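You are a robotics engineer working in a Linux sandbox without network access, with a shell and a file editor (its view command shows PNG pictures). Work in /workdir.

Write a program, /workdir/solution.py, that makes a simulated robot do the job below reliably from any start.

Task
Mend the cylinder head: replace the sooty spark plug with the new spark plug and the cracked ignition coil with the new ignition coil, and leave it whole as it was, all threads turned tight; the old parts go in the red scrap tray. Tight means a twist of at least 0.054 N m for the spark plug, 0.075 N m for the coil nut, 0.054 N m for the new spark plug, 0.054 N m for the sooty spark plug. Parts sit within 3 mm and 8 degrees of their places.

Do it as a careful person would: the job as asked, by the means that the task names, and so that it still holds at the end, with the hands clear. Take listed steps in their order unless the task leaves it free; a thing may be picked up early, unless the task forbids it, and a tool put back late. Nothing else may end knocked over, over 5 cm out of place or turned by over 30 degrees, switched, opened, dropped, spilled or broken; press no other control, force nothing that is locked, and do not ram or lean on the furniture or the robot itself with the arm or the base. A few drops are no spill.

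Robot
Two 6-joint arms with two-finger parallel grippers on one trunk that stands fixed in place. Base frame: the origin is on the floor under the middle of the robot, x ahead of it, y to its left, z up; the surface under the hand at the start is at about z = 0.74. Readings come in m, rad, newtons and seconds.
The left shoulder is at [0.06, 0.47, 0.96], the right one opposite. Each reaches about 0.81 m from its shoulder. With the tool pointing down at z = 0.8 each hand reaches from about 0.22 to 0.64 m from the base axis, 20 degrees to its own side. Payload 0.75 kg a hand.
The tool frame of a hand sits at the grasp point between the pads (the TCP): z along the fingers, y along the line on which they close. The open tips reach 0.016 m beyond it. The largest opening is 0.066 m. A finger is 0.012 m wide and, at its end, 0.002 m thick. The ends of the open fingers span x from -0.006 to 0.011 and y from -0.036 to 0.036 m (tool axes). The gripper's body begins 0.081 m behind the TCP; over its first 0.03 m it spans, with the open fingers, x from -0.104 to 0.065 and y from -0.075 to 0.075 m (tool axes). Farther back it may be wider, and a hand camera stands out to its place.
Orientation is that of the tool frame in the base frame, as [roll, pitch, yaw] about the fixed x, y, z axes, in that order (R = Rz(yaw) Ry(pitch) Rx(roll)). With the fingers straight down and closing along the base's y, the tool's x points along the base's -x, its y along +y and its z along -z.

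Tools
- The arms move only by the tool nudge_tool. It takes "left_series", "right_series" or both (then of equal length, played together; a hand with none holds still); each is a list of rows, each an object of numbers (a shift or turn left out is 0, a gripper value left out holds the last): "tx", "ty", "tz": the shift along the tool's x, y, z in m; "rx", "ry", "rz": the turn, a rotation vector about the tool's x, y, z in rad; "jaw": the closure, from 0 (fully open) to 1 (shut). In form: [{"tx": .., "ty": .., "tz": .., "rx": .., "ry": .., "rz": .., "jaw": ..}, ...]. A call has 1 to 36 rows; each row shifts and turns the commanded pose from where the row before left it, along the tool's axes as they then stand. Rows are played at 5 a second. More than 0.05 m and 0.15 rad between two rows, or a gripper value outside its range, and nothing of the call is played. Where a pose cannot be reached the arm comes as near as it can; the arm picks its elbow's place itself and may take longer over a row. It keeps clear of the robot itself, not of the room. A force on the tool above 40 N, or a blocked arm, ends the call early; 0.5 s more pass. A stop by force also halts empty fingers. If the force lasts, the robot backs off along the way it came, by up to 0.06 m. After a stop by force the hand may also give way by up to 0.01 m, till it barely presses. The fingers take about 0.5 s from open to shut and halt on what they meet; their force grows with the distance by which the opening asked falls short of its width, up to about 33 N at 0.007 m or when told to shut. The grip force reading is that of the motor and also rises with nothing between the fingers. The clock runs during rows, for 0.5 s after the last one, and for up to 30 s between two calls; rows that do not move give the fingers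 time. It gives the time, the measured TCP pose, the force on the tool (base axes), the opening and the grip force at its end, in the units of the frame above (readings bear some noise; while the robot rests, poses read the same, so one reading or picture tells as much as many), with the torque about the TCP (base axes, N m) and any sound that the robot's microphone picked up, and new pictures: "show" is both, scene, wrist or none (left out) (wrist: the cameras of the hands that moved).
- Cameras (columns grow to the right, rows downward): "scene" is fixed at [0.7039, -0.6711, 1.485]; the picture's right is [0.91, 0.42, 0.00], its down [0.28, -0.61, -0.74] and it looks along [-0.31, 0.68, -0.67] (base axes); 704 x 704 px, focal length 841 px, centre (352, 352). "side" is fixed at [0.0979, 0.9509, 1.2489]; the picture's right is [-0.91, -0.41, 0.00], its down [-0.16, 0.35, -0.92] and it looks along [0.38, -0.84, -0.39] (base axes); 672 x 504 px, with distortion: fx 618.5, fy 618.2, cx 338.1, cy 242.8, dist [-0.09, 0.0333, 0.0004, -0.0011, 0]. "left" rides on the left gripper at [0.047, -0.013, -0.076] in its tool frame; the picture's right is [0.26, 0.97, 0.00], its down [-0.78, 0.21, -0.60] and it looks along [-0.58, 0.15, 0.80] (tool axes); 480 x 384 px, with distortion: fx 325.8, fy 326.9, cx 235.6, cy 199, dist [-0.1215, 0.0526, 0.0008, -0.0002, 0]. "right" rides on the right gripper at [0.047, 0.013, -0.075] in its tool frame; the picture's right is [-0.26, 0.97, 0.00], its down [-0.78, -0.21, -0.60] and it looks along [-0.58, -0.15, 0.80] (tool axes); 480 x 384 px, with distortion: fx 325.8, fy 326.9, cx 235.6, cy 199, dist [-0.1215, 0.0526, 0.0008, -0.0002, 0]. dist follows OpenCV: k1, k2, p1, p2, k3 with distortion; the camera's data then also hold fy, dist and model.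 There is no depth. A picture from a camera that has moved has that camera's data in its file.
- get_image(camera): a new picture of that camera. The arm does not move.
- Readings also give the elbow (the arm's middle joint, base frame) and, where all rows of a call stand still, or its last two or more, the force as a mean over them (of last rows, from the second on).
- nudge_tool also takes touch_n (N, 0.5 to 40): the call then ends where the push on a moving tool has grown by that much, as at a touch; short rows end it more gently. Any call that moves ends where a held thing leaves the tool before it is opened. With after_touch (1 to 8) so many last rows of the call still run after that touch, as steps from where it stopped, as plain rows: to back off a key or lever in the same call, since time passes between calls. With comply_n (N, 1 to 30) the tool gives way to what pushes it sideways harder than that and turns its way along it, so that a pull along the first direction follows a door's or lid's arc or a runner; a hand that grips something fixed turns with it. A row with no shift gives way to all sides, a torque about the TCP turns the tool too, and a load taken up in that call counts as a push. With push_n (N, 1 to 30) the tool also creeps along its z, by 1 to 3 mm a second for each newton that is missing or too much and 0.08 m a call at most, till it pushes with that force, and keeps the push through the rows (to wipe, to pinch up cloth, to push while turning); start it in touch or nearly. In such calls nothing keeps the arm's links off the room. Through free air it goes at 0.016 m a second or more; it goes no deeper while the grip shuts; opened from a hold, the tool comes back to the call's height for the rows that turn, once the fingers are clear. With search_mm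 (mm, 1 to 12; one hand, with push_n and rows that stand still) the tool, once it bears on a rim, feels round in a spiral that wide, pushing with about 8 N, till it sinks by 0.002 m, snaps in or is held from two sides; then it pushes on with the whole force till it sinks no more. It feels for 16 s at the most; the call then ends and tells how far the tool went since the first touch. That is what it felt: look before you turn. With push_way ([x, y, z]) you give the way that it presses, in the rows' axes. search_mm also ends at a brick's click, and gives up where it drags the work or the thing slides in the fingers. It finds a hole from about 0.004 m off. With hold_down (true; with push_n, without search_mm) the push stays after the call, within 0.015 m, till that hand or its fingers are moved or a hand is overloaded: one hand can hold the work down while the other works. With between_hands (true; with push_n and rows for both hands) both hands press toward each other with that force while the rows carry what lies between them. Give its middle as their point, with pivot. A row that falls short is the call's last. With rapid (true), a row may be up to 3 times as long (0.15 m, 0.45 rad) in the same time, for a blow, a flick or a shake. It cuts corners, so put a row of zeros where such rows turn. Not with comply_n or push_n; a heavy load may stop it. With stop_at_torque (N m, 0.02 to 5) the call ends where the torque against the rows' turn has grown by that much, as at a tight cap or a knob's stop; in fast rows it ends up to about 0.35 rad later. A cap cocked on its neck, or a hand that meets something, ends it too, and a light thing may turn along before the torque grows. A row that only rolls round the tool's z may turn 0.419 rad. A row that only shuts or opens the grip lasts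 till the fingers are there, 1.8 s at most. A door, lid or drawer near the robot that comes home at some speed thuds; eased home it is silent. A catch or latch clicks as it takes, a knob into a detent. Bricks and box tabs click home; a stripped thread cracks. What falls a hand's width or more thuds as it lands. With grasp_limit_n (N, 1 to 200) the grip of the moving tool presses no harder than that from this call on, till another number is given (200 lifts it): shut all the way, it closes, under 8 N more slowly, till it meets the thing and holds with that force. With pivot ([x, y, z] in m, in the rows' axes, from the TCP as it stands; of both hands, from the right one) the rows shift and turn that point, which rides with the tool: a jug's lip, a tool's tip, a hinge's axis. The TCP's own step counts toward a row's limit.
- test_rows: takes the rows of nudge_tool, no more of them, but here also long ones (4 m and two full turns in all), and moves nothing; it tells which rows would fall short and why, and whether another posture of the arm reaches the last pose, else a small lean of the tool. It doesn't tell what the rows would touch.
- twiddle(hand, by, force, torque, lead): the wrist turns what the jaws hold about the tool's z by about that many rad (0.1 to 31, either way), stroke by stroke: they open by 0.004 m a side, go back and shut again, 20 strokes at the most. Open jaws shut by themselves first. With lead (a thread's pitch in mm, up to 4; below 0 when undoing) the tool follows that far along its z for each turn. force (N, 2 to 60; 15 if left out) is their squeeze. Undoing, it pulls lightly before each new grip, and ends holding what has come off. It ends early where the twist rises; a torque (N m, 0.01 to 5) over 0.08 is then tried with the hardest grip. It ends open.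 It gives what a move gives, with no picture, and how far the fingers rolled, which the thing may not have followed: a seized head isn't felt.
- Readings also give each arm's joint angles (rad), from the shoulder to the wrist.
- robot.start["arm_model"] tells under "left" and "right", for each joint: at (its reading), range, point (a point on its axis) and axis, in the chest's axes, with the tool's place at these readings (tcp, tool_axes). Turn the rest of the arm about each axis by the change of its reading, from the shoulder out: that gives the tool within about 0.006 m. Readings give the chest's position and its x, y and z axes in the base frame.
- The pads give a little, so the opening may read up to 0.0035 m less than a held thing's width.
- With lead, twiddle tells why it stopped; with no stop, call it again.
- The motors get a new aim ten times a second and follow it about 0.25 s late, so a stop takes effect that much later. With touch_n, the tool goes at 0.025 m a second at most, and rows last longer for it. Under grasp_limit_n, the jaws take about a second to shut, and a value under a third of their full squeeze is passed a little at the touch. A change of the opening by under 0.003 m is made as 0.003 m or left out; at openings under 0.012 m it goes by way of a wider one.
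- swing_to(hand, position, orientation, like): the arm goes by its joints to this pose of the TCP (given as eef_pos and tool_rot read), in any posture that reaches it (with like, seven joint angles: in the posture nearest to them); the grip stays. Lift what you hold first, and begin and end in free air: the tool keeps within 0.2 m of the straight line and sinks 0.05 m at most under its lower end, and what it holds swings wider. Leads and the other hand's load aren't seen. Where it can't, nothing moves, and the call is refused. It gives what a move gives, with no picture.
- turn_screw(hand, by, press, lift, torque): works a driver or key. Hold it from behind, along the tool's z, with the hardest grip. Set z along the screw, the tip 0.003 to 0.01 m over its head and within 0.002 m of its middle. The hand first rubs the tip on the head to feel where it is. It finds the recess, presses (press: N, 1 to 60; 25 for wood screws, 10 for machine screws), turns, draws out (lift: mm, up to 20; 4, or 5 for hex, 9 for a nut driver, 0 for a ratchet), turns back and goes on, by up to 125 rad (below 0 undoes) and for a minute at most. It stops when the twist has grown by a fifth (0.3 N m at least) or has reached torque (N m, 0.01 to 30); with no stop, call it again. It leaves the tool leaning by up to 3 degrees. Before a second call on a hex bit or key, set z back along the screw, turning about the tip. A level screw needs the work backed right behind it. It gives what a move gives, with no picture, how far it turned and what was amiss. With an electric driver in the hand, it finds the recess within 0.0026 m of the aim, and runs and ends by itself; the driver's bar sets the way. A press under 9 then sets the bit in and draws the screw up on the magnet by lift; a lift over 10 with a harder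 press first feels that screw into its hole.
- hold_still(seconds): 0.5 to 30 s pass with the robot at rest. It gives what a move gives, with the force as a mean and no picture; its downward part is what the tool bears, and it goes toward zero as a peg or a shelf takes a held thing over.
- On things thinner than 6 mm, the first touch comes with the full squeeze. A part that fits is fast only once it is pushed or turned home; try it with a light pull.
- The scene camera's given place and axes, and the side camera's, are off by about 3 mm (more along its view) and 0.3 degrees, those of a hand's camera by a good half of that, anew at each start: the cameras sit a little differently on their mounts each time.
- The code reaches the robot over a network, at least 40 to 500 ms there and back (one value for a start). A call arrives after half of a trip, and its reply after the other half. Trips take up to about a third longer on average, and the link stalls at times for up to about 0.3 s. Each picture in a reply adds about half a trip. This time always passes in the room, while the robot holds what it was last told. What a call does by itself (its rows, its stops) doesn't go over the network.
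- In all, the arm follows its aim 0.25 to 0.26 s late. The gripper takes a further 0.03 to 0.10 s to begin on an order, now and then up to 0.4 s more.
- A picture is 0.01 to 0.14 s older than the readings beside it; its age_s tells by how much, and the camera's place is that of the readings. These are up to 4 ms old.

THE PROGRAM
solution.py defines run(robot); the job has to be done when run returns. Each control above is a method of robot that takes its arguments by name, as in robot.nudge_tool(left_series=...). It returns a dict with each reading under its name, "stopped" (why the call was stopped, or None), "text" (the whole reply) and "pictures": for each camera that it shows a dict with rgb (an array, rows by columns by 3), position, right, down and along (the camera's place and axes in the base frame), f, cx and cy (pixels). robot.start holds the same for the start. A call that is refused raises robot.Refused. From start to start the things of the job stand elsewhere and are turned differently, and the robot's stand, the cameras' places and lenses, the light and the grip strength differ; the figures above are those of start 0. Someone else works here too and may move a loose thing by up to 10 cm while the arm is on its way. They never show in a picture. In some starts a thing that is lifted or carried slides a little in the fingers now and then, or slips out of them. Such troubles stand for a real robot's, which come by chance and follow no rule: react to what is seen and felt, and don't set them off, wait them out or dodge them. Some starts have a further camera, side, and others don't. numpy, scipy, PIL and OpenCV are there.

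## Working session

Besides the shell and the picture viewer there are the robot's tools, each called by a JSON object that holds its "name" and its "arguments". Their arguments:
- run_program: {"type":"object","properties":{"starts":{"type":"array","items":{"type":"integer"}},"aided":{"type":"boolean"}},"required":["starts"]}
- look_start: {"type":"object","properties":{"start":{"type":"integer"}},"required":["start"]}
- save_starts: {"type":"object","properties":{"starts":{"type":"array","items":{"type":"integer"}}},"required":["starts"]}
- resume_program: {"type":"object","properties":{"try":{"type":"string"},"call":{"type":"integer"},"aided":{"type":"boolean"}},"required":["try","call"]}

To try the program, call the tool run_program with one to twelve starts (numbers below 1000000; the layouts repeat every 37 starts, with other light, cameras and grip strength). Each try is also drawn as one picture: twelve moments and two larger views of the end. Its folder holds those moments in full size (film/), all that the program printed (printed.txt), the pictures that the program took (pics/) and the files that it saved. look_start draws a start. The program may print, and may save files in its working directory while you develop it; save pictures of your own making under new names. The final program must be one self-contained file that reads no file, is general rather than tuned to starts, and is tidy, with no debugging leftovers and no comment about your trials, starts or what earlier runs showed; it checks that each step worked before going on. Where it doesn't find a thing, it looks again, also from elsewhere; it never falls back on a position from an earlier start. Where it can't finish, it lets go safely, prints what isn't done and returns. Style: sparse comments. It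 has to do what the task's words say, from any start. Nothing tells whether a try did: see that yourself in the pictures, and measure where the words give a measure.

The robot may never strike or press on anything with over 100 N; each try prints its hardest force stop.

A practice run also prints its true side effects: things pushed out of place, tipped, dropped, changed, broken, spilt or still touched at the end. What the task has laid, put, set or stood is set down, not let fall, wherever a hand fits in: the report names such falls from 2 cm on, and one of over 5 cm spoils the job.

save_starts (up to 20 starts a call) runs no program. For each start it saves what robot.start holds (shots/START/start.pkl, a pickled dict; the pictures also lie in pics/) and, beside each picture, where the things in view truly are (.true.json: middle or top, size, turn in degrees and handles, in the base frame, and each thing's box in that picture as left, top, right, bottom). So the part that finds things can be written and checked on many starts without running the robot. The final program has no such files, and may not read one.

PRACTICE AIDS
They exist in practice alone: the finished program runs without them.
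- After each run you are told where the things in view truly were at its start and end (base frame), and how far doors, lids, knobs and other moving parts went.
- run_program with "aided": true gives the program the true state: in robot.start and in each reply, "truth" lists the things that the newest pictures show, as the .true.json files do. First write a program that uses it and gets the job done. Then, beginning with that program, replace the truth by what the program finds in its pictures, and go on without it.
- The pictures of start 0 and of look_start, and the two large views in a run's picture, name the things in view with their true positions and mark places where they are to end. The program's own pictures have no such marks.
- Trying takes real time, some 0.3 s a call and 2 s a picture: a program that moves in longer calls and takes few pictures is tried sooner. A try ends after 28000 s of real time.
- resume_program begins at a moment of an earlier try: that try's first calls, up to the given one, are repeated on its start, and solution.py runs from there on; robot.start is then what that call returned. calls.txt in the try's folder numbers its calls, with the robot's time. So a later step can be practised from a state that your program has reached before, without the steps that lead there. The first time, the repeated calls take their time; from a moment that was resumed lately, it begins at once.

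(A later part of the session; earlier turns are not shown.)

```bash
        fits = [self.right.see(part.shape, raised(station, height) @ frame(turn=turn * DEG * Z), spread((0.4, 0.4, 2), (1, 1, 6)), scene)
                for height in np.arange(0, highest, 0.003) for turn in turns]
        best = max(fits, key=lambda fit: fit.quality)
        return best.pose[2, 3] - station[2, 3] if best.quality > 0.5 else None
E
cat > src/e_search.py <<'E'


def is_clear(pose, points, scene, margin=0.0):
    """Whether points of the hand keep off the bench and its things, the more so the farther they are from the fingertips."""
    wanted = margin + 0.0008 + 0.06 * (FINGERTIP - points[:, 2]).clip(0, 0.15)
    points = apply(pose, points)
    return (points[:, 2] > wanted).all() and all((shape.distance(apply(inv(at), points)) > wanted).all() for shape, at in scene)


def first_hit(eye, ray, scene):
    """How far a ray goes till it meets a thing or the bench."""
    return min([eye[2] / -ray[2]] + [shape.cast(apply(inv(at), eye), (ray @ at[:3, :3])[None])[0][0] for shape, at in scene])


def resting(down):
    """The turn that makes a direction point down."""
    down = unit(np.array(down, float))
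    across = unit(np.cross(down, Y if abs(down[1]) < 0.5 else X))
    return frame(turn=np.array([across, np.cross(across, down), -down]))


class Search(Survey):
    """Finding a part that is not where it should be."""

    def vantages(self, target, *distances):
        """Arms and poses from which a hand camera has a clear sight of a place."""
        scene = self.scene()
        arms = [(self.right, 1), (self.left, -1)][::1 if self.to_base(target)[1] < 0.1 else -1]
        for distance, (arm, side), yaw in itertools.product(distances, arms, (20, 85, -45, 135, -100)):
            hand, mount = downward((0, 0, 0), side * yaw * DEG), arm.mount_at(arm.errors)
            ray = (hand @ mount)[:3, :3] @ unit(np.array([0, -0.3, 1]))
            eye = target - distance * ray
            pose = frame(eye - apply(hand, mount[:3, 3])) @ hand
            if (self.to_base(pose[:3, 3])[0] > 0.22 and first_hit(eye, ray, scene) > distance - 0.02
                    and is_clear(pose, hand_points(Arm.OPEN), scene, 0.015) and arm.posture(pose) is not None):
                yield arm, pose

    def look_from(self, arm, pose):
        self.stand_by(arm.other)
        arm.travel(pose, gap=Arm.OPEN, pace=0.04, show="wrist")
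        if arm is self.right:
            self.see_block()

    def patches(self, arm, part, scene):
        """Patches of a part's tint that stand out from a level face in the present view, each with that face's height."""
        view, camera = arm.view(), arm.camera
        grid = np.stack(np.meshgrid(*[np.arange(0, size, 2) for size in view.size]), -1)
        depth, thing, solid, _ = view.render(arm.in_hand() + arm.in_view(scene), grid.reshape(-1, 2))
        rays = view.ray(grid) @ camera[:3, :3].T
        depth = np.minimum(depth.reshape(grid.shape[:2]), camera[2, 3] / np.maximum(-rays[..., 2], 0.05))
        hits = camera[:3, 3] + rays * depth[..., None]
        label = (100 * thing + solid).reshape(depth.shape).astype(np.float32)
        plain = cv2.morphologyEx(label, cv2.MORPH_GRADIENT, np.ones((5, 5), np.uint8)) == 0
        plain &= (np.abs(hits[..., 2:] - LEVELS).min(-1) < 0.001) & (outside(self.to_base(hits)[..., :2], (0.2, -0.7), (0.68, 0.7)) < 0)
        ground = cv2.medianBlur(view.rgb, 121).astype(float)
        mask = length(view.smooth - ground) > 0.22 * (ground.mean(2) + 30)
        for channel, (low, high) in zip(hues(view), part.tint):
            mask &= (channel >= low) & (channel <= high)
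        mask = cv2.morphologyEx((mask[::2, ::2] & plain).astype(np.uint8), cv2.MORPH_CLOSE, np.ones((3, 3), np.uint8))
        size, found = np.sort(np.ptp(part.shape.points, axis=0))[1:].prod(), []
        for patch in blobs(mask, 6):
            columns, rows = patch.astype(int).T
            if 0.06 < ((2 * depth[rows, columns] / view.focal[0]) ** 2).sum() / size < 2.5:
                found.append((2 * patch, np.median(hits[rows, columns, 2])))
        return found

    def fit_loose(self, arm, part, pose, scene):
        """Fit a part that lies flat near a pose or, where that fits much better, leans on something."""
        pivot = frame(apply(pose, part.shape.middle))
        slack = 0.1 if tilt(pose) < DEG else 2.5
        flat, leaning = (arm.see(part.shape, pose, hinged(pose, pivot, cov), scene, search=14, reach=6)
                         for cov in (spread((6, 6, 0.2), (slack, slack, 8)), spread((6, 6, 4), 12)))
        return leaning if leaning.quality > flat.quality + 0.15 else flat

    def spot(self, arm, part, near, radius):
        """Fits of a part to the patches within a radius of a place in the present view, the best first."""
        view, camera, scene, hand, found = arm.view(), arm.camera, self.scene(part), arm.in_hand(), []
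        patches = [(length(arm.on_plane(view, patch.mean(0), floor)[:2] - near[:2]), patch, floor) for patch, floor in self.patches(arm, part, scene)]
        for _, patch, floor in sorted((entry for entry in patches if entry[0] < radius), key=lambda entry: -len(entry[1]))[:5]:
            trials = []
            for down, yaw in itertools.product(part.kind.rests, np.arange(0, 360, 12) * DEG):
                turn = frame(turn=yaw * Z) @ resting(down) @ frame(-part.shape.middle)
                height = floor - apply(turn, part.shape.points)[:, 2].min()
                pose = inv(camera) @ frame(arm.on_plane(view, patch.mean(0), height)) @ turn
                outline = Outline(view, part.shape, pose, hand)
                if len(outline.point) >= 12:
                    shifted, score = outline.best_shift(pose, 30)
                    middle = arm.on_plane(view, view.pixel(apply(shifted, part.shape.middle)), height)
                    trials.append((score, frame(middle) @ turn))
            fits = [self.fit_loose(arm, part, pose, scene) for _, pose in sorted(trials, key=lambda trial: -trial[0])[:6]]
            for fit in fits:
                covered = view.render([(part.shape, inv(camera) @ fit.pose)], patch)[1] == 0
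                fit.quality *= min(1, 0.3 + covered.mean())
            found += sorted(fits, key=lambda fit: -fit.quality)[:1]
        return sorted(found, key=lambda fit: -fit.quality)

    def accept(self, part, pose):
        """Take a pose as that of a loose part."""
        if tilt(pose) < 8 * DEG:
            turn = heading(pose)
            if part.kind is NUT:
                turn = np.pi + (turn + 30 * DEG) % (60 * DEG) - 30 * DEG
            pose = frame(pose[:3, 3], turn * Z)
        part.pose = pose
        in_tray = outside(apply(inv(self.tray), part.middle)[:2], -TRAY_HALF, TRAY_HALF) < -0.012
        part.place = "tray" if in_tray and apply(pose, part.shape.points)[:, 2].min() < 0.02 else "bench"

    def refit(self, arm, part):
        """Look for a loose part close to where it was; True where it was found."""
        fit = self.fit_loose(arm, part, part.pose, self.scene(part))
        if fit.quality > 0.5:
            self.accept(part, fit.pose)
        return fit.quality > 0.5

    def at_station(self, part):
        """Whether a part that was lost over its seat or over its hole in the block stands there."""
        stations = [("head", self.on_seat(part), self.see_head)]
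        if part.home is not None:
            stations.append(("block", self.in_block(part), self.see_block))
        for place, station, look in stations:
            if length(station[:2, 3] - part.pose[:2, 3]) < 0.025:
                self.look_from(self.right, raised(station @ part.grip, 0.05))
                look()
                station = station if place == "head" else self.in_block(part)
                height = self.height_of(part, station, 0.03 if part.kind is COIL else 0.012)
                if height is not None:
                    part.pose, part.place = raised(station, max(height, 0)), place
                    return True
        return False

    def locate(self, part):
        """Search for a part, outwards from where it was last known."""
        part.place = "lost"
        if self.at_station(part):
            return
        last = part.middle * [1, 1, 0] + 0.3 * Z
        last -= first_hit(last, -Z, self.scene()) * Z
        grid = [self.from_base(x, y, 0) * [1, 1, 0] for x in (0.26, 0.39, 0.52) for y in np.arange(-0.55, 0.56, 0.22)]
        doubtful = []
        for target, count in [(last, 2)] + [(point, 1) for point in sorted(grid, key=lambda point: length(point - last))]:
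            for arm, pose in itertools.islice(self.vantages(target, 0.36), count):
                self.look_from(arm, pose)
                for guess in [apply(fit.pose, part.shape.middle) for fit in self.spot(arm, part, target, 0.4)[:2] if fit.quality > 0.42]:
                    if sum(length(guess - place) < 0.02 for place in doubtful) < 2 and self.confirm(part, guess):
                        return
                    doubtful.append(guess)
        raise Trouble("the %s was not found" % part.name)

    def confirm(self, part, guess):
        for arm, pose in itertools.islice(self.vantages(guess, 0.19, 0.25, 0.31), 2):
            self.look_from(arm, pose)
            fits = self.spot(arm, part, guess, 0.04)
            if fits and fits[0].quality > 0.55:
                self.accept(part, fits[0].pose)
                return True
        return False
E
cat > src/f_handling.py <<'E'


Grasp = collections.namedtuple("Grasp", "pose width")


class Handling(Search):
    """Taking loose parts up and putting them down."""

    def grasps(self, part):
        """Ways to take a part as it lies, each with a cost and a key that like grasps share."""
        level = np.arctan2(part.pose[2, 1], part.pose[2, 0]) / DEG
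        for index, (at, turns, width) in enumerate(part.kind.holds):
            for turn, swing in itertools.product(turns or level + np.arange(0, 360, 15), range(-180, 180, 10)):
                pose = downward(np.array(at) * MM, turn * DEG) @ frame(turn=swing * DEG * Y) @ frame((-0.003, 0, 0.0055 - FINGERTIP))
                tool = part.pose @ pose
                lean = np.pi - tilt(tool)
                if lean < 52 * DEG:
                    yield lean ** 2 + abs(tool[2, 1]) + 0.05 * index, (index, swing), Grasp(pose, width * MM)

    def can_take(self, arm, part, grasp, scene):
        pose, hand = part.pose @ grasp.pose, hand_points(grasp.width + 0.014)
        hover = backed(pose, 0.03)
        return (part.shape.distance(apply(grasp.pose, hand_points(grasp.width + 0.003))).min() > 0
                and all(is_clear(backed(pose, way), hand, [(part.shape, part.pose)] + scene) for way in (0, 0.01, 0.02, 0.03))
                and all(is_clear(raised(start, way), hand, scene) for start in (pose, hover) for way in (0.02, 0.05, 0.09))
                and all(arm.posture(goal) is not None for goal in (pose, hover, raised(hover, 0.1))))

    def leans(self, part, hold):
        """Leans of the hand at which a part so held may be let go, the best first, each with a cost."""
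        options = []
        for lean in np.arange(-70, 71, 10) * DEG:
            pose = downward((0, 0, 0)) @ frame(turn=lean * Y) @ hold
            if part.scrap:
                cost = 20 * (apply(pose, part.shape.middle)[2] - apply(pose, part.shape.points)[:, 2].min())
            else:
                cost = tilt(pose) if tilt(pose) < part.kind.steady else 3 + 2 * abs(tilt(pose) - 95 * DEG)
            options.append((cost + 0.5 * lean ** 2, lean))
        return sorted(options)

    def spots(self, arm, part, upright, scene):
        """Where an arm may put a part: in the tray, in the block, where the other arm can take it, or beside the head."""
        if part.scrap and arm is self.left:
            spots = apply(self.tray, [(0, y, TRAY_FLOOR) for y in (0.035, -0.035)])
            others = [other.middle for other in self.parts if other.place == "tray"]
            return sorted(spots, key=lambda spot: -sum(length(spot - other) for other in others))
        if part.kind is PLUG and upright and not part.scrap:
            return [self.in_block(part)[:3, 3]] * (arm is self.right)
        passing = part.scrap or arm is self.left
        grid = np.array(list(itertools.product(np.arange(0.24, 0.47, 0.02), np.arange(-0.5, 0.11, 0.02), [0])))
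        spots = apply(self.base, grid) * [1, 1, 0]
        room = np.min([grid[:, 0] - 0.21] + [shape.distance(apply(inv(at), spots + 0.002 * Z)) for shape, at in scene], axis=0)
        away = 0.3 * np.abs(grid[:, 1]) if passing else 0.1 * length(spots) + (spots[:, 1] > -0.1)
        return spots[np.argsort(away - room.clip(max=0.08))[[0, 3, 9, 20]]]

    def placing(self, arm, part, hold, gap, lean, scene):
        """A tool pose of this lean that puts a part down in a clear place, or None."""
        tool = downward((0, 0, 0)) @ frame(turn=lean * Y)
        upright = tilt(tool @ hold) < 6 * DEG
        if upright:
            tool = frame(turn=np.cross((tool @ hold)[:3, 2], Z)) @ tool
        hand, points = hand_points(gap + 0.016), apply(tool @ hold, part.shape.points)
        tool = frame(-np.r_[(points.min(0) + points.max(0))[:2] / 2, points[:, 2].min()]) @ tool
        lifts = [lift for lift in (0, 0.002, 0.004) if is_clear(raised(tool, lift), hand, [])]
        yaws = np.array([0, 30, -30, 60, -60, 90, -90, 120, -120, 150, -150, 180]) - 50 * (arm is self.left)
        for spot, yaw in itertools.product(self.spots(arm, part, upright, scene), yaws * DEG) if lifts else ():
            pose = frame(spot + (lifts[0] + 0.0002) * Z, yaw * Z) @ tool
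            goals = pose, backed(pose, 0.03), raised(pose, 0.04), raised(pose, 0.1)
            if all(is_clear(goal, hand, scene) and arm.posture(goal) is not None for goal in goals):
                return pose
        return None

    def plan(self, arm, part):
        """The grasp by which an arm can best take a part up and put it down again, or None."""
        scene, grasps = self.scene(part), list(self.grasps(part))
        options = [(cost + more, index, lean) for index, (cost, _, grasp) in enumerate(grasps) for more, lean in self.leans(part, inv(grasp.pose))]
        takes, fruitless = {}, set()
        for _, index, lean in sorted(options):
            _, key, grasp = grasps[index]
            if (key, lean) in fruitless:
                continue
            if index not in takes:
                takes[index] = self.can_take(arm, part, grasp, scene)
            if takes[index]:
                if self.placing(arm, part, inv(grasp.pose), grasp.width, lean, scene) is not None:
                    return grasp
                fruitless.add((key, lean))
        return None

    def reach_for(self, arm, grip, gap, look, hover):
        """Bring the open fingers round a part, steered by what the camera shows on the way."""
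        arm.travel(backed(grip(), hover), gap=gap, show="wrist")
        for _ in range(6):
            look()
            if length((inv(arm.pose) @ grip())[:2, 3]) < 0.005:
                arm.trim(backed(grip(), hover - 0.002), across=1, along=4)
                if arm.move(grip(), pace=0.007) and arm.force[2] < 6:
                    return arm.trim(grip())
                arm.go(backed(arm.pose, 0.01))
            goal = backed(grip(), hover)
            (arm.go if length(arm.miss(goal)[:3]) < 0.03 else arm.travel)(goal, show="wrist")
        raise Trouble("the fingers did not get round a part")

    def pick(self, arm, part, grasp):
        """Take up a part from the block or from where it lies."""
        def grip():
            return (self.in_block(part) if part.place == "block" else part.pose) @ grasp.pose

        def look():
            if part.place != "block":
                return self.refit(arm, part)
            if not self.see_block():
                self.find_block()
                arm.travel(raised(grip(), 0.07), show="wrist")
                return self.see_block()
            return True

        arm.travel(raised(backed(grip(), 0.03), 0.05), gap=Arm.OPEN, pace=0.04, show="wrist")
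        if not look():
            raise Trouble("the %s is not where it was" % part.name)
        self.reach_for(arm, grip, grasp.width + (0.024 if part.place == "block" else 0.014), look, hover=0.03)
        part.pose = grip() @ inv(grasp.pose)
        if not arm.take(part, grasp.width):
            raise Trouble("the fingers missed the " + part.name)
        arm.go(raised(arm.pose, 0.045), pace=0.008)

    def put_down(self, arm):
        """Set the held part down where it belongs for now."""
        part = arm.held
        to_tray = part.scrap and arm is self.left

        def choose():
            scene = self.scene()
            for _, lean in self.leans(part, part.pose):
                pose = self.placing(arm, part, part.pose, arm.gap, lean, scene)
                if pose is not None:
                    return pose
            raise Trouble("there is no room to put the %s down" % part.name)

        for _ in range(3):
            if to_tray:
                self.find_tray()
            arm.travel(raised(choose(), 0.09), pace=0.04, show="wrist")
            if not to_tray or self.see_tray(self.tray)[0] is self.tray:
                break
        if arm is self.right:
            self.see_block()
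        arm.see_held()
        goal = choose()
        in_block = part.kind is PLUG and not part.scrap and tilt(goal @ part.pose) < DEG
        arm.travel(raised(goal, 0.03))
        if in_block:
            arm.trim(raised(goal, 0.03), along=3)
        above = arm.lower(goal, early=0.026 if in_block else 0.012)
        if above is None or above > 0.017:
            raise Trouble("the %s did not come to rest where it should" % part.name)
        arm.release("tray" if to_tray else "bench")
        self.accept(part, raised(part.pose, -above)) if not to_tray else None
        arm.go(backed(arm.pose, 0.03), raised(backed(arm.pose, 0.03), 0.02), pace=0.015, show="wrist")

    def recover(self, part):
        """After a mishap: free the hands, find the part, and bring it to where its step can begin again."""
        for arm in (self.left, self.right):
            arm.back_off()
        taker = self.left if part.scrap else self.right
        for _ in range(5):
            for arm in (self.left, self.right):
                if arm.held:
                    self.stand_by(arm.other)
                    self.put_down(arm)
            if part.scrap and part.place == "tray":
                return
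            self.locate(part)
            if part.place in ("head", "block") or (part.scrap and part.place == "tray"):
                return
            if not part.scrap and tilt(part.pose) < DEG and self.can_take(taker, part, Grasp(part.grip, part.width), self.scene(part)):
                return
            arm, grasp = taker, self.plan(taker, part)
            if grasp is None:
                arm, grasp = taker.other, self.plan(taker.other, part)
            if grasp is None:
                raise Trouble("the %s lies where the hands cannot take it" % part.name)
            self.stand_by(arm.other)
            self.pick(arm, part, grasp)
        raise Trouble("the %s could not be set right" % part.name)
E
cat > src/g_job.py <<'E'


class Job(Handling):
    """The steps of the repair."""

    def lifts(self):
        """Pull lightly at what the fingers grip; False where it holds fast."""
        arm = self.right
        start = arm.pose
        for height in (0.005, 0.009):
            if not arm.move(raised(start, height), pace=0.003, feel=True) or arm.force[2] < -8.5:
                arm.ease()
                return False
        return True

    def wind_back(self, part, height, way):
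        """Open the fingers and set them for the next stroke; way is 1 for tightening and -1 for undoing."""
        arm, thread = self.right, part.thread
        part.pose = self.on_seat(part, height, way * thread.sweep / 2)
        middle = arm.solve(self.on_seat(part, height) @ part.grip, Arm.USUAL)[5]
        arm.spin([arm.opening(thread.gap)] + arm.roll(middle - way * thread.sweep / 2 - arm.q[5]), show="wrist")
        self.see_head()
        arm.trim(part.pose @ part.grip, across=0.8, along=1.4)

    def strokes(self, part, way, count):
        """Turn a part by so many strokes. The fingers end shut."""
        arm, thread = self.right, part.thread
        stroke = [arm.opening(0)] + arm.roll(way * thread.sweep)
        arm.spin((stroke + [arm.opening(thread.gap)] + arm.roll(-way * thread.sweep)) * (count - 1) + stroke)

    def misgrip(self, part):
        """By how much the fingers should rise, where the opening shows them on a flange or over the part."""
        if self.right.gap < part.width - 0.003:
            return -0.002
        return 0.001 * (self.right.gap > part.width + 0.0014)

    def withdraw(self, height, **options):
        """Rise, and bring the wrist back from the end of its range."""
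        arm = self.right
        arm.go(raised(arm.pose, height), pace=0.015)
        arm.spin(arm.roll(-arm.q[5] * (abs(arm.q[5]) > 1.5)) or [{}], **options)

    def unscrew(self, part):
        arm, thread = self.right, part.thread
        rise, height, misses = PITCH * thread.sweep / (2 * np.pi), min(part.pose[2, 3] - part.seat[2, 3], thread.travel), 0
        grip = self.on_seat(part, height) @ part.grip
        self.reach_for(arm, lambda: grip, thread.gap + 0.002, self.see_head, hover=0.018 if part.kind is NUT else 0.028)
        for _ in range(round(2 * thread.travel / rise / thread.batch) + 12):
            self.wind_back(part, height, -1)
            count = int(np.clip((thread.travel - height) / rise - 0.5, 0, thread.batch))
            self.strokes(part, -1, max(count, 1))
            height = np.clip(height + max(count, 1) * rise + self.misgrip(part), -0.002, thread.travel + 0.001)
            misses = (misses + 1) * (not arm.grips(part.width))
            if misses > 4:
                break
            if count == 0 and not misses:
                in_hand = inv(arm.pose) @ self.on_seat(part, thread.travel, thread.sweep / 2)
                if self.lifts() and arm.grips(part.width):
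                    part.pose = arm.pose @ in_hand
                    arm.hold(part)
                    arm.go(raised(arm.pose, 0.015), pace=0.008)
                    return self.withdraw(0.03)
                arm.jaw(thread.gap)
        raise Trouble("the %s did not come off its thread" % part.name)

    def carry_over(self, goal, hover, ahead):
        """Bring the held part over its place, steered by the camera."""
        arm = self.right
        arm.travel(raised(goal(), hover + 0.012), show="wrist")
        for _ in range(3):
            self.see_head()
            arm.see_held([(self.head(), np.eye(4))])
            if length(arm.miss(raised(goal(), hover))[:3]) < 0.005:
                break
            arm.go(raised(goal(), hover), pace=0.008, show="wrist")
        arm.trim(raised(goal(), hover), across=0.6, along=2.5, ahead=ahead)

    def start_thread(self, part):
        """Set the held part on its thread and turn till it holds against a pull. Returns its height above the seat."""
        arm, thread = self.right, part.thread
        yaw, turn = (thread.sweep / 2, thread.sweep) if part.kind is NUT else (0, thread.sweep / 2)
        for shift in np.array([0, 0, 2.5, -2.5]) * MM:
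            def goal():
                return self.on_seat(part, thread.travel, yaw) @ inv(part.pose) @ frame(shift * X)

            self.carry_over(goal, 0.008, part.pose[2, 3])
            if arm.lower(goal(), early=0.002, late=0.014) is not None:
                arm.press(7)
                arm.spin(arm.roll(turn, 0.3))
                gap, in_hand = arm.gap, part.pose
                arm.give_up("head")
                if not self.lifts() or arm.gap < gap - 0.002:
                    return thread.travel - PITCH * turn / (2 * np.pi)
                part.pose = arm.pose @ in_hand
                arm.hold(part)
                arm.spin(arm.roll(-turn))
        raise Trouble("the %s did not take on its thread" % part.name)

    def feel_seat(self, part):
        """One stroke in short turns; True where three readings running show the part tight."""
        arm, thread = self.right, part.thread
        rows, turned, torques = [arm.opening(0)], 0.0, []
        while turned < thread.sweep - 1e-6 or (torques and turned < thread.sweep + 5 * thread.fine):
            turn = thread.fine if torques else min(thread.coarse, thread.sweep - turned)
            arm.spin(rows + arm.roll(turn, 0.2) + [{}])
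            rows, turned = [], turned + turn
            torques = torques + [arm.torque()] if arm.torque() > 0.055 and arm.grips(part.width) else []
            if len(torques) >= 3 and np.mean(torques[-3:]) >= thread.tight:
                return True
        return False

    def tighten(self, part, height):
        arm, thread = self.right, part.thread
        rise, offset, misses = PITCH * thread.sweep / (2 * np.pi), 0.0, 0
        for _ in range(round(2 * thread.travel / rise / thread.batch) + 8):
            self.wind_back(part, max(height, 0) + offset, 1)
            count = int(np.clip(height / rise - 0.2, 0, thread.batch))
            if count:
                self.strokes(part, 1, count)
            elif self.feel_seat(part):
                return arm.jaw(thread.gap)
            height -= max(count, 1) * rise
            offset = np.clip(offset + self.misgrip(part), -0.006, 0.004)
            misses = (misses + 1) * (not arm.grips(part.width))
            if misses > 4:
                break
        raise Trouble("the %s did not come tight" % part.name)

    def pull_coil(self, coil):
        arm = self.right
        self.reach_for(arm, lambda: coil.pose @ coil.grip, 0.046, self.see_head, hover=0.03)
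        if not arm.take(coil, coil.width):
            raise Trouble("the fingers missed the " + coil.name)
        start = arm.pose
        arm.move(raised(start, 0.025), pace=0.004)
        arm.go(raised(start, 0.05), pace=0.008)
        if arm.force[2] < -8:
            arm.release("head")
            raise Trouble("the %s holds fast" % coil.name)

    def push_coil(self, coil):
        """Set the held coil on the plug and push till it snaps home."""
        arm = self.right

        def goal():
            return COIL_SEAT @ inv(coil.pose)

        for _ in range(3):
            self.carry_over(goal, 0.038, 0.06)
            if not arm.move(raised(goal(), 0.016), pace=0.005, show="wrist") or arm.force[2] > 6:
                continue
            self.see_head()
            arm.trim(raised(goal(), 0.015), along=2, ahead=0.02)
            above = arm.lower(raised(goal(), 0.001), early=0.01)
            heard = "snap" in arm.reply["text"]
            for force in (12, 17, 22, 26) if above is not None and above < 0.005 else ():
                if heard or not arm.press(force):
                    break
                heard = "snap" in arm.reply["text"]
            if heard or "snap" in arm.reply["text"]:
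                return arm.release("head")
        raise Trouble("the %s did not snap home" % coil.name)

    def hand_over(self, part):
        """Pass the right hand's part to the left one, which takes it crosswise."""
        right, left = self.right, self.left
        at, short = ((0, 0, -0.045), 0.004) if part.kind is COIL else ((0, 0, 0.027), 0.007)
        offer = downward(self.from_base(0.3, 0, 0.97), 0, 45 * DEG * X) @ frame(-apply(part.pose, at))
        right.travel(downward((min(offer[0, 3], -0.06), 0, 0.25)))
        right.go(offer, show="wrist")
        right.see_held()

        def grip(pose):
            return backed(downward(apply(pose, at), -90 * DEG, -45 * DEG * X), short)

        pose = right.pose @ part.pose
        left.go(backed(grip(pose), 0.08), backed(grip(pose), 0.035), gap=Arm.OPEN, show="wrist")
        both = Shape(part.solids + placed(finger_solids(right.gap), inv(part.pose)))
        fit = left.see(both, pose, spread(4, 1.5), search=20, reach=8)
        if fit.quality > 0.5:
            pose = fit.pose
        left.go(grip(pose), pace=0.01)
        left.trim(grip(pose), across=1.5, along=2)
        left.jaw(0)
        if left.gap < 0.005:
            raise Trouble("the left hand missed the " + part.name)
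        right.give_up("hand")
        part.pose = pose
        left.hold(part)
        right.jaw(part.width + 0.016)
        right.go(backed(right.pose, 0.05), pace=0.02)

    def take_out(self, part):
        (self.unscrew if part.thread else self.pull_coil)(part)

    def remove(self, part):
        """Take a part off the head: the nut goes on the bench, the old parts go in the tray."""
        if part.place != "head":
            return
        self.stand_by(self.left)
        self.take_out(part)
        if part.scrap:
            self.hand_over(part)
            self.put_down(self.left)
            self.stand_by(self.left)
        else:
            self.put_down(self.right)
            if not self.refit(self.right, part) or tilt(part.pose) > DEG:
                raise Trouble("the nut does not stand where it was put")

    def install(self, part):
        self.stand_by(self.left)
        if part.place == "head":
            self.take_out(part)
        else:
            self.pick(self.right, part, Grasp(part.grip, part.width))
        if part.thread:
            self.tighten(part, self.start_thread(part))
        else:
            self.push_coil(part)
        part.pose = part.seat
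        self.withdraw(0.04, gap_open=None) if False else self.withdraw(0.04, show="wrist")
        self.see_head()
        if (self.height_of(part, part.seat, 0.01) or 0) > 0.0025:
            raise Trouble("the %s sits too high" % part.name)

    def insist(self, step, part):
        """Do a step, and after each mishap recover and do it again."""
        for attempt in range(7):
            try:
                if attempt:
                    self.recover(part)
                return step(part)
            except Trouble as trouble:
                print("Mishap:", trouble)
        raise Trouble("the %s could not be dealt with" % part.name)

    def leave(self):
        """Put down what is held and take the hands away."""
        for arm in (self.left, self.right):
            try:
                if arm.held:
                    self.put_down(arm)
            except Trouble as trouble:
                print("Mishap:", trouble)
            try:
                if arm.held:
                    arm.lower(arm.pose, late=0.25)
                    arm.release("lost")
                arm.back_off()
                if self.base is not None:
                    self.stand_by(arm)
            except Trouble as trouble:
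                print("Mishap:", trouble)


def run(robot):
    job = Job(robot)
    steps = [(job.remove, part) for part in (job.nut, job.old_coil, job.old_plug)]
    steps += [(job.install, part) for part in (job.new_plug, job.new_coil, job.nut)]
    try:
        for look in (job.find_head, job.survey_head, job.find_block, job.ready_left, job.find_tray):
            look()
        while steps:
            job.insist(*steps[0])
            steps.pop(0)
        print("Done: the new spark plug and coil are fitted, the threads are tight, and the old parts lie in the tray.")
    except Trouble as trouble:
        print("Stopped: %s. Not done: %s." % (trouble, ", ".join("%s the %s" % (step.__name__, part.name) for step, part in steps)))
    job.leave()
E
sed -i 's/self.withdraw(0.04, gap_open=None) if False else //' src/g_job.py
python3 - <<'E'
p='/workdir/src/f_handling.py';s=open(p).read()
s=s.replace('''        self.accept(part, raised(part.pose, -above)) if not to_tray else None
''','''        if not to_tray:
            self.accept(part, raised(part.pose, -above))
''');open(p,'w').write(s)
E
rm src/d_task.py
cat > dev/mk.sh <<'E'
#!/bin/sh
cd /workdir; cat src/*.py ${1:+dev/harness.py} $1 > solution.py; python3 -m py_compile solution.py
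E
sed -i "s/for f in('a_vision.py','b_models.py','c_arm.py','d_task.py')/for f in sorted(__import__('os').listdir('\/workdir\/src')) if f.endswith('.py')/" dev/lib.py; cat dev/lib.py; cat dev/lay.py; ls shots | tr '\n' ' '
```

```text
import pickle,sys
exec(''.join(open('/workdir/src/'+f).read() for f in sorted(__import__('os').listdir('/workdir/src')) if f.endswith('.py')))
np.set_printoptions(precision=3,suppress=True,linewidth=200)
class Fake:
    def __init__(s,n): s.start=pickle.load(open(f'/workdir/shots/{n}/start.pkl','rb'))
import json,pickle,glob,numpy as np
for s in range(37):
    T={}
    L=[]
    for f in glob.glob(f'shots/{s}/pics/*.true.json'):
        for t in json.load(open(f))['things']:
            if 'centre' in t:
                k=(t['name'],tuple(t['centre']))
                T[k]=t
    d=pickle.load(open(f'shots/{s}/start.pkl','rb'))
    def g(n):
        r=[t for k,t in T.items() if k[0]==n]
        return ' '.join(f"{t['centre']}/{t['yaw']:.0f}" for t in r)
    print(s,'head',g('cylinder head'),'soot',g('sooty spark plug'),'crk',g('cracked ignition coil'),'blk',g('spares block'),'np',g('new spark plug'),'nc',g('new ignition coil'),'tray',g('red scrap tray'), len([1 for k in T if k[0]=='coil nut']), set(k[0] for k in T)-{'cylinder head','sooty spark plug','cracked ignition coil','spares block','new spark plug','new ignition coil','red scrap tray','coil nut','spark plug','ignition coil'})
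for s in range(37):
    d=pickle.load(open(f'shots/{s}/start.pkl','rb'))
    p=d['pictures']
    print(s,list(p),p['scene']['position'],p['scene']['f'],p['scene']['rgb'].shape,p['left']['f'],d['left_eef_pos'],d['right_eef_pos'],d['chest position'], p['side']['position'] if 'side' in p else '')
0 1 10 11 12 13 14 15 16 17 18 19 2 20 21 22 23 24 25 26 27 28 29 3 30 31 32 33 34 35 36 4 5 6 7 8 9 
```

```bash
cd /workdir && ls && wc -l src/* dev/*.py dev/*.sh && cat dev/mk.sh && nproc
```

```text
__pycache__
dev
pics
runs
shots
solution.py
src
start0
   288 src/a_vision.py
   132 src/b_models.py
   420 src/c_arm.py
   189 src/d_survey.py
   156 src/e_search.py
   185 src/f_handling.py
   270 src/g_job.py
    39 dev/cal.py
    18 dev/cal2.py
    47 dev/dry.py
    24 dev/errm.py
    52 dev/ex.py
    23 dev/fitb.py
    16 dev/fitf.py
    35 dev/fith.py
    35 dev/fitn.py
    34 dev/fitp.py
    20 dev/fric.py
    33 dev/fric2.py
    17 dev/fric3.py
    29 dev/fric4.py
    92 dev/harness.py
    22 dev/id.py
    18 dev/lay.py
     5 dev/lib.py
    15 dev/m.py
   151 dev/model.py
    11 dev/mont.py
    17 dev/ortho.py
    17 dev/pl.py
    14 dev/pl2.py
    19 dev/pl3.py
    10 dev/pl4.py
    51 dev/sfm.py
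    10 dev/st.py
    15 dev/util.py
    12 dev/v1.py
    10 dev/v2.py
    27 dev/v3.py
    13 dev/v4.py
    26 dev/x.py
    72 dev/x012.py
    15 dev/zoom.py
     2 dev/dr.sh
     2 dev/mk.sh
  2708 total
#!/bin/sh
cd /workdir; cat src/*.py ${1:+dev/harness.py} $1 > solution.py; python3 -m py_compile solution.py
2
```

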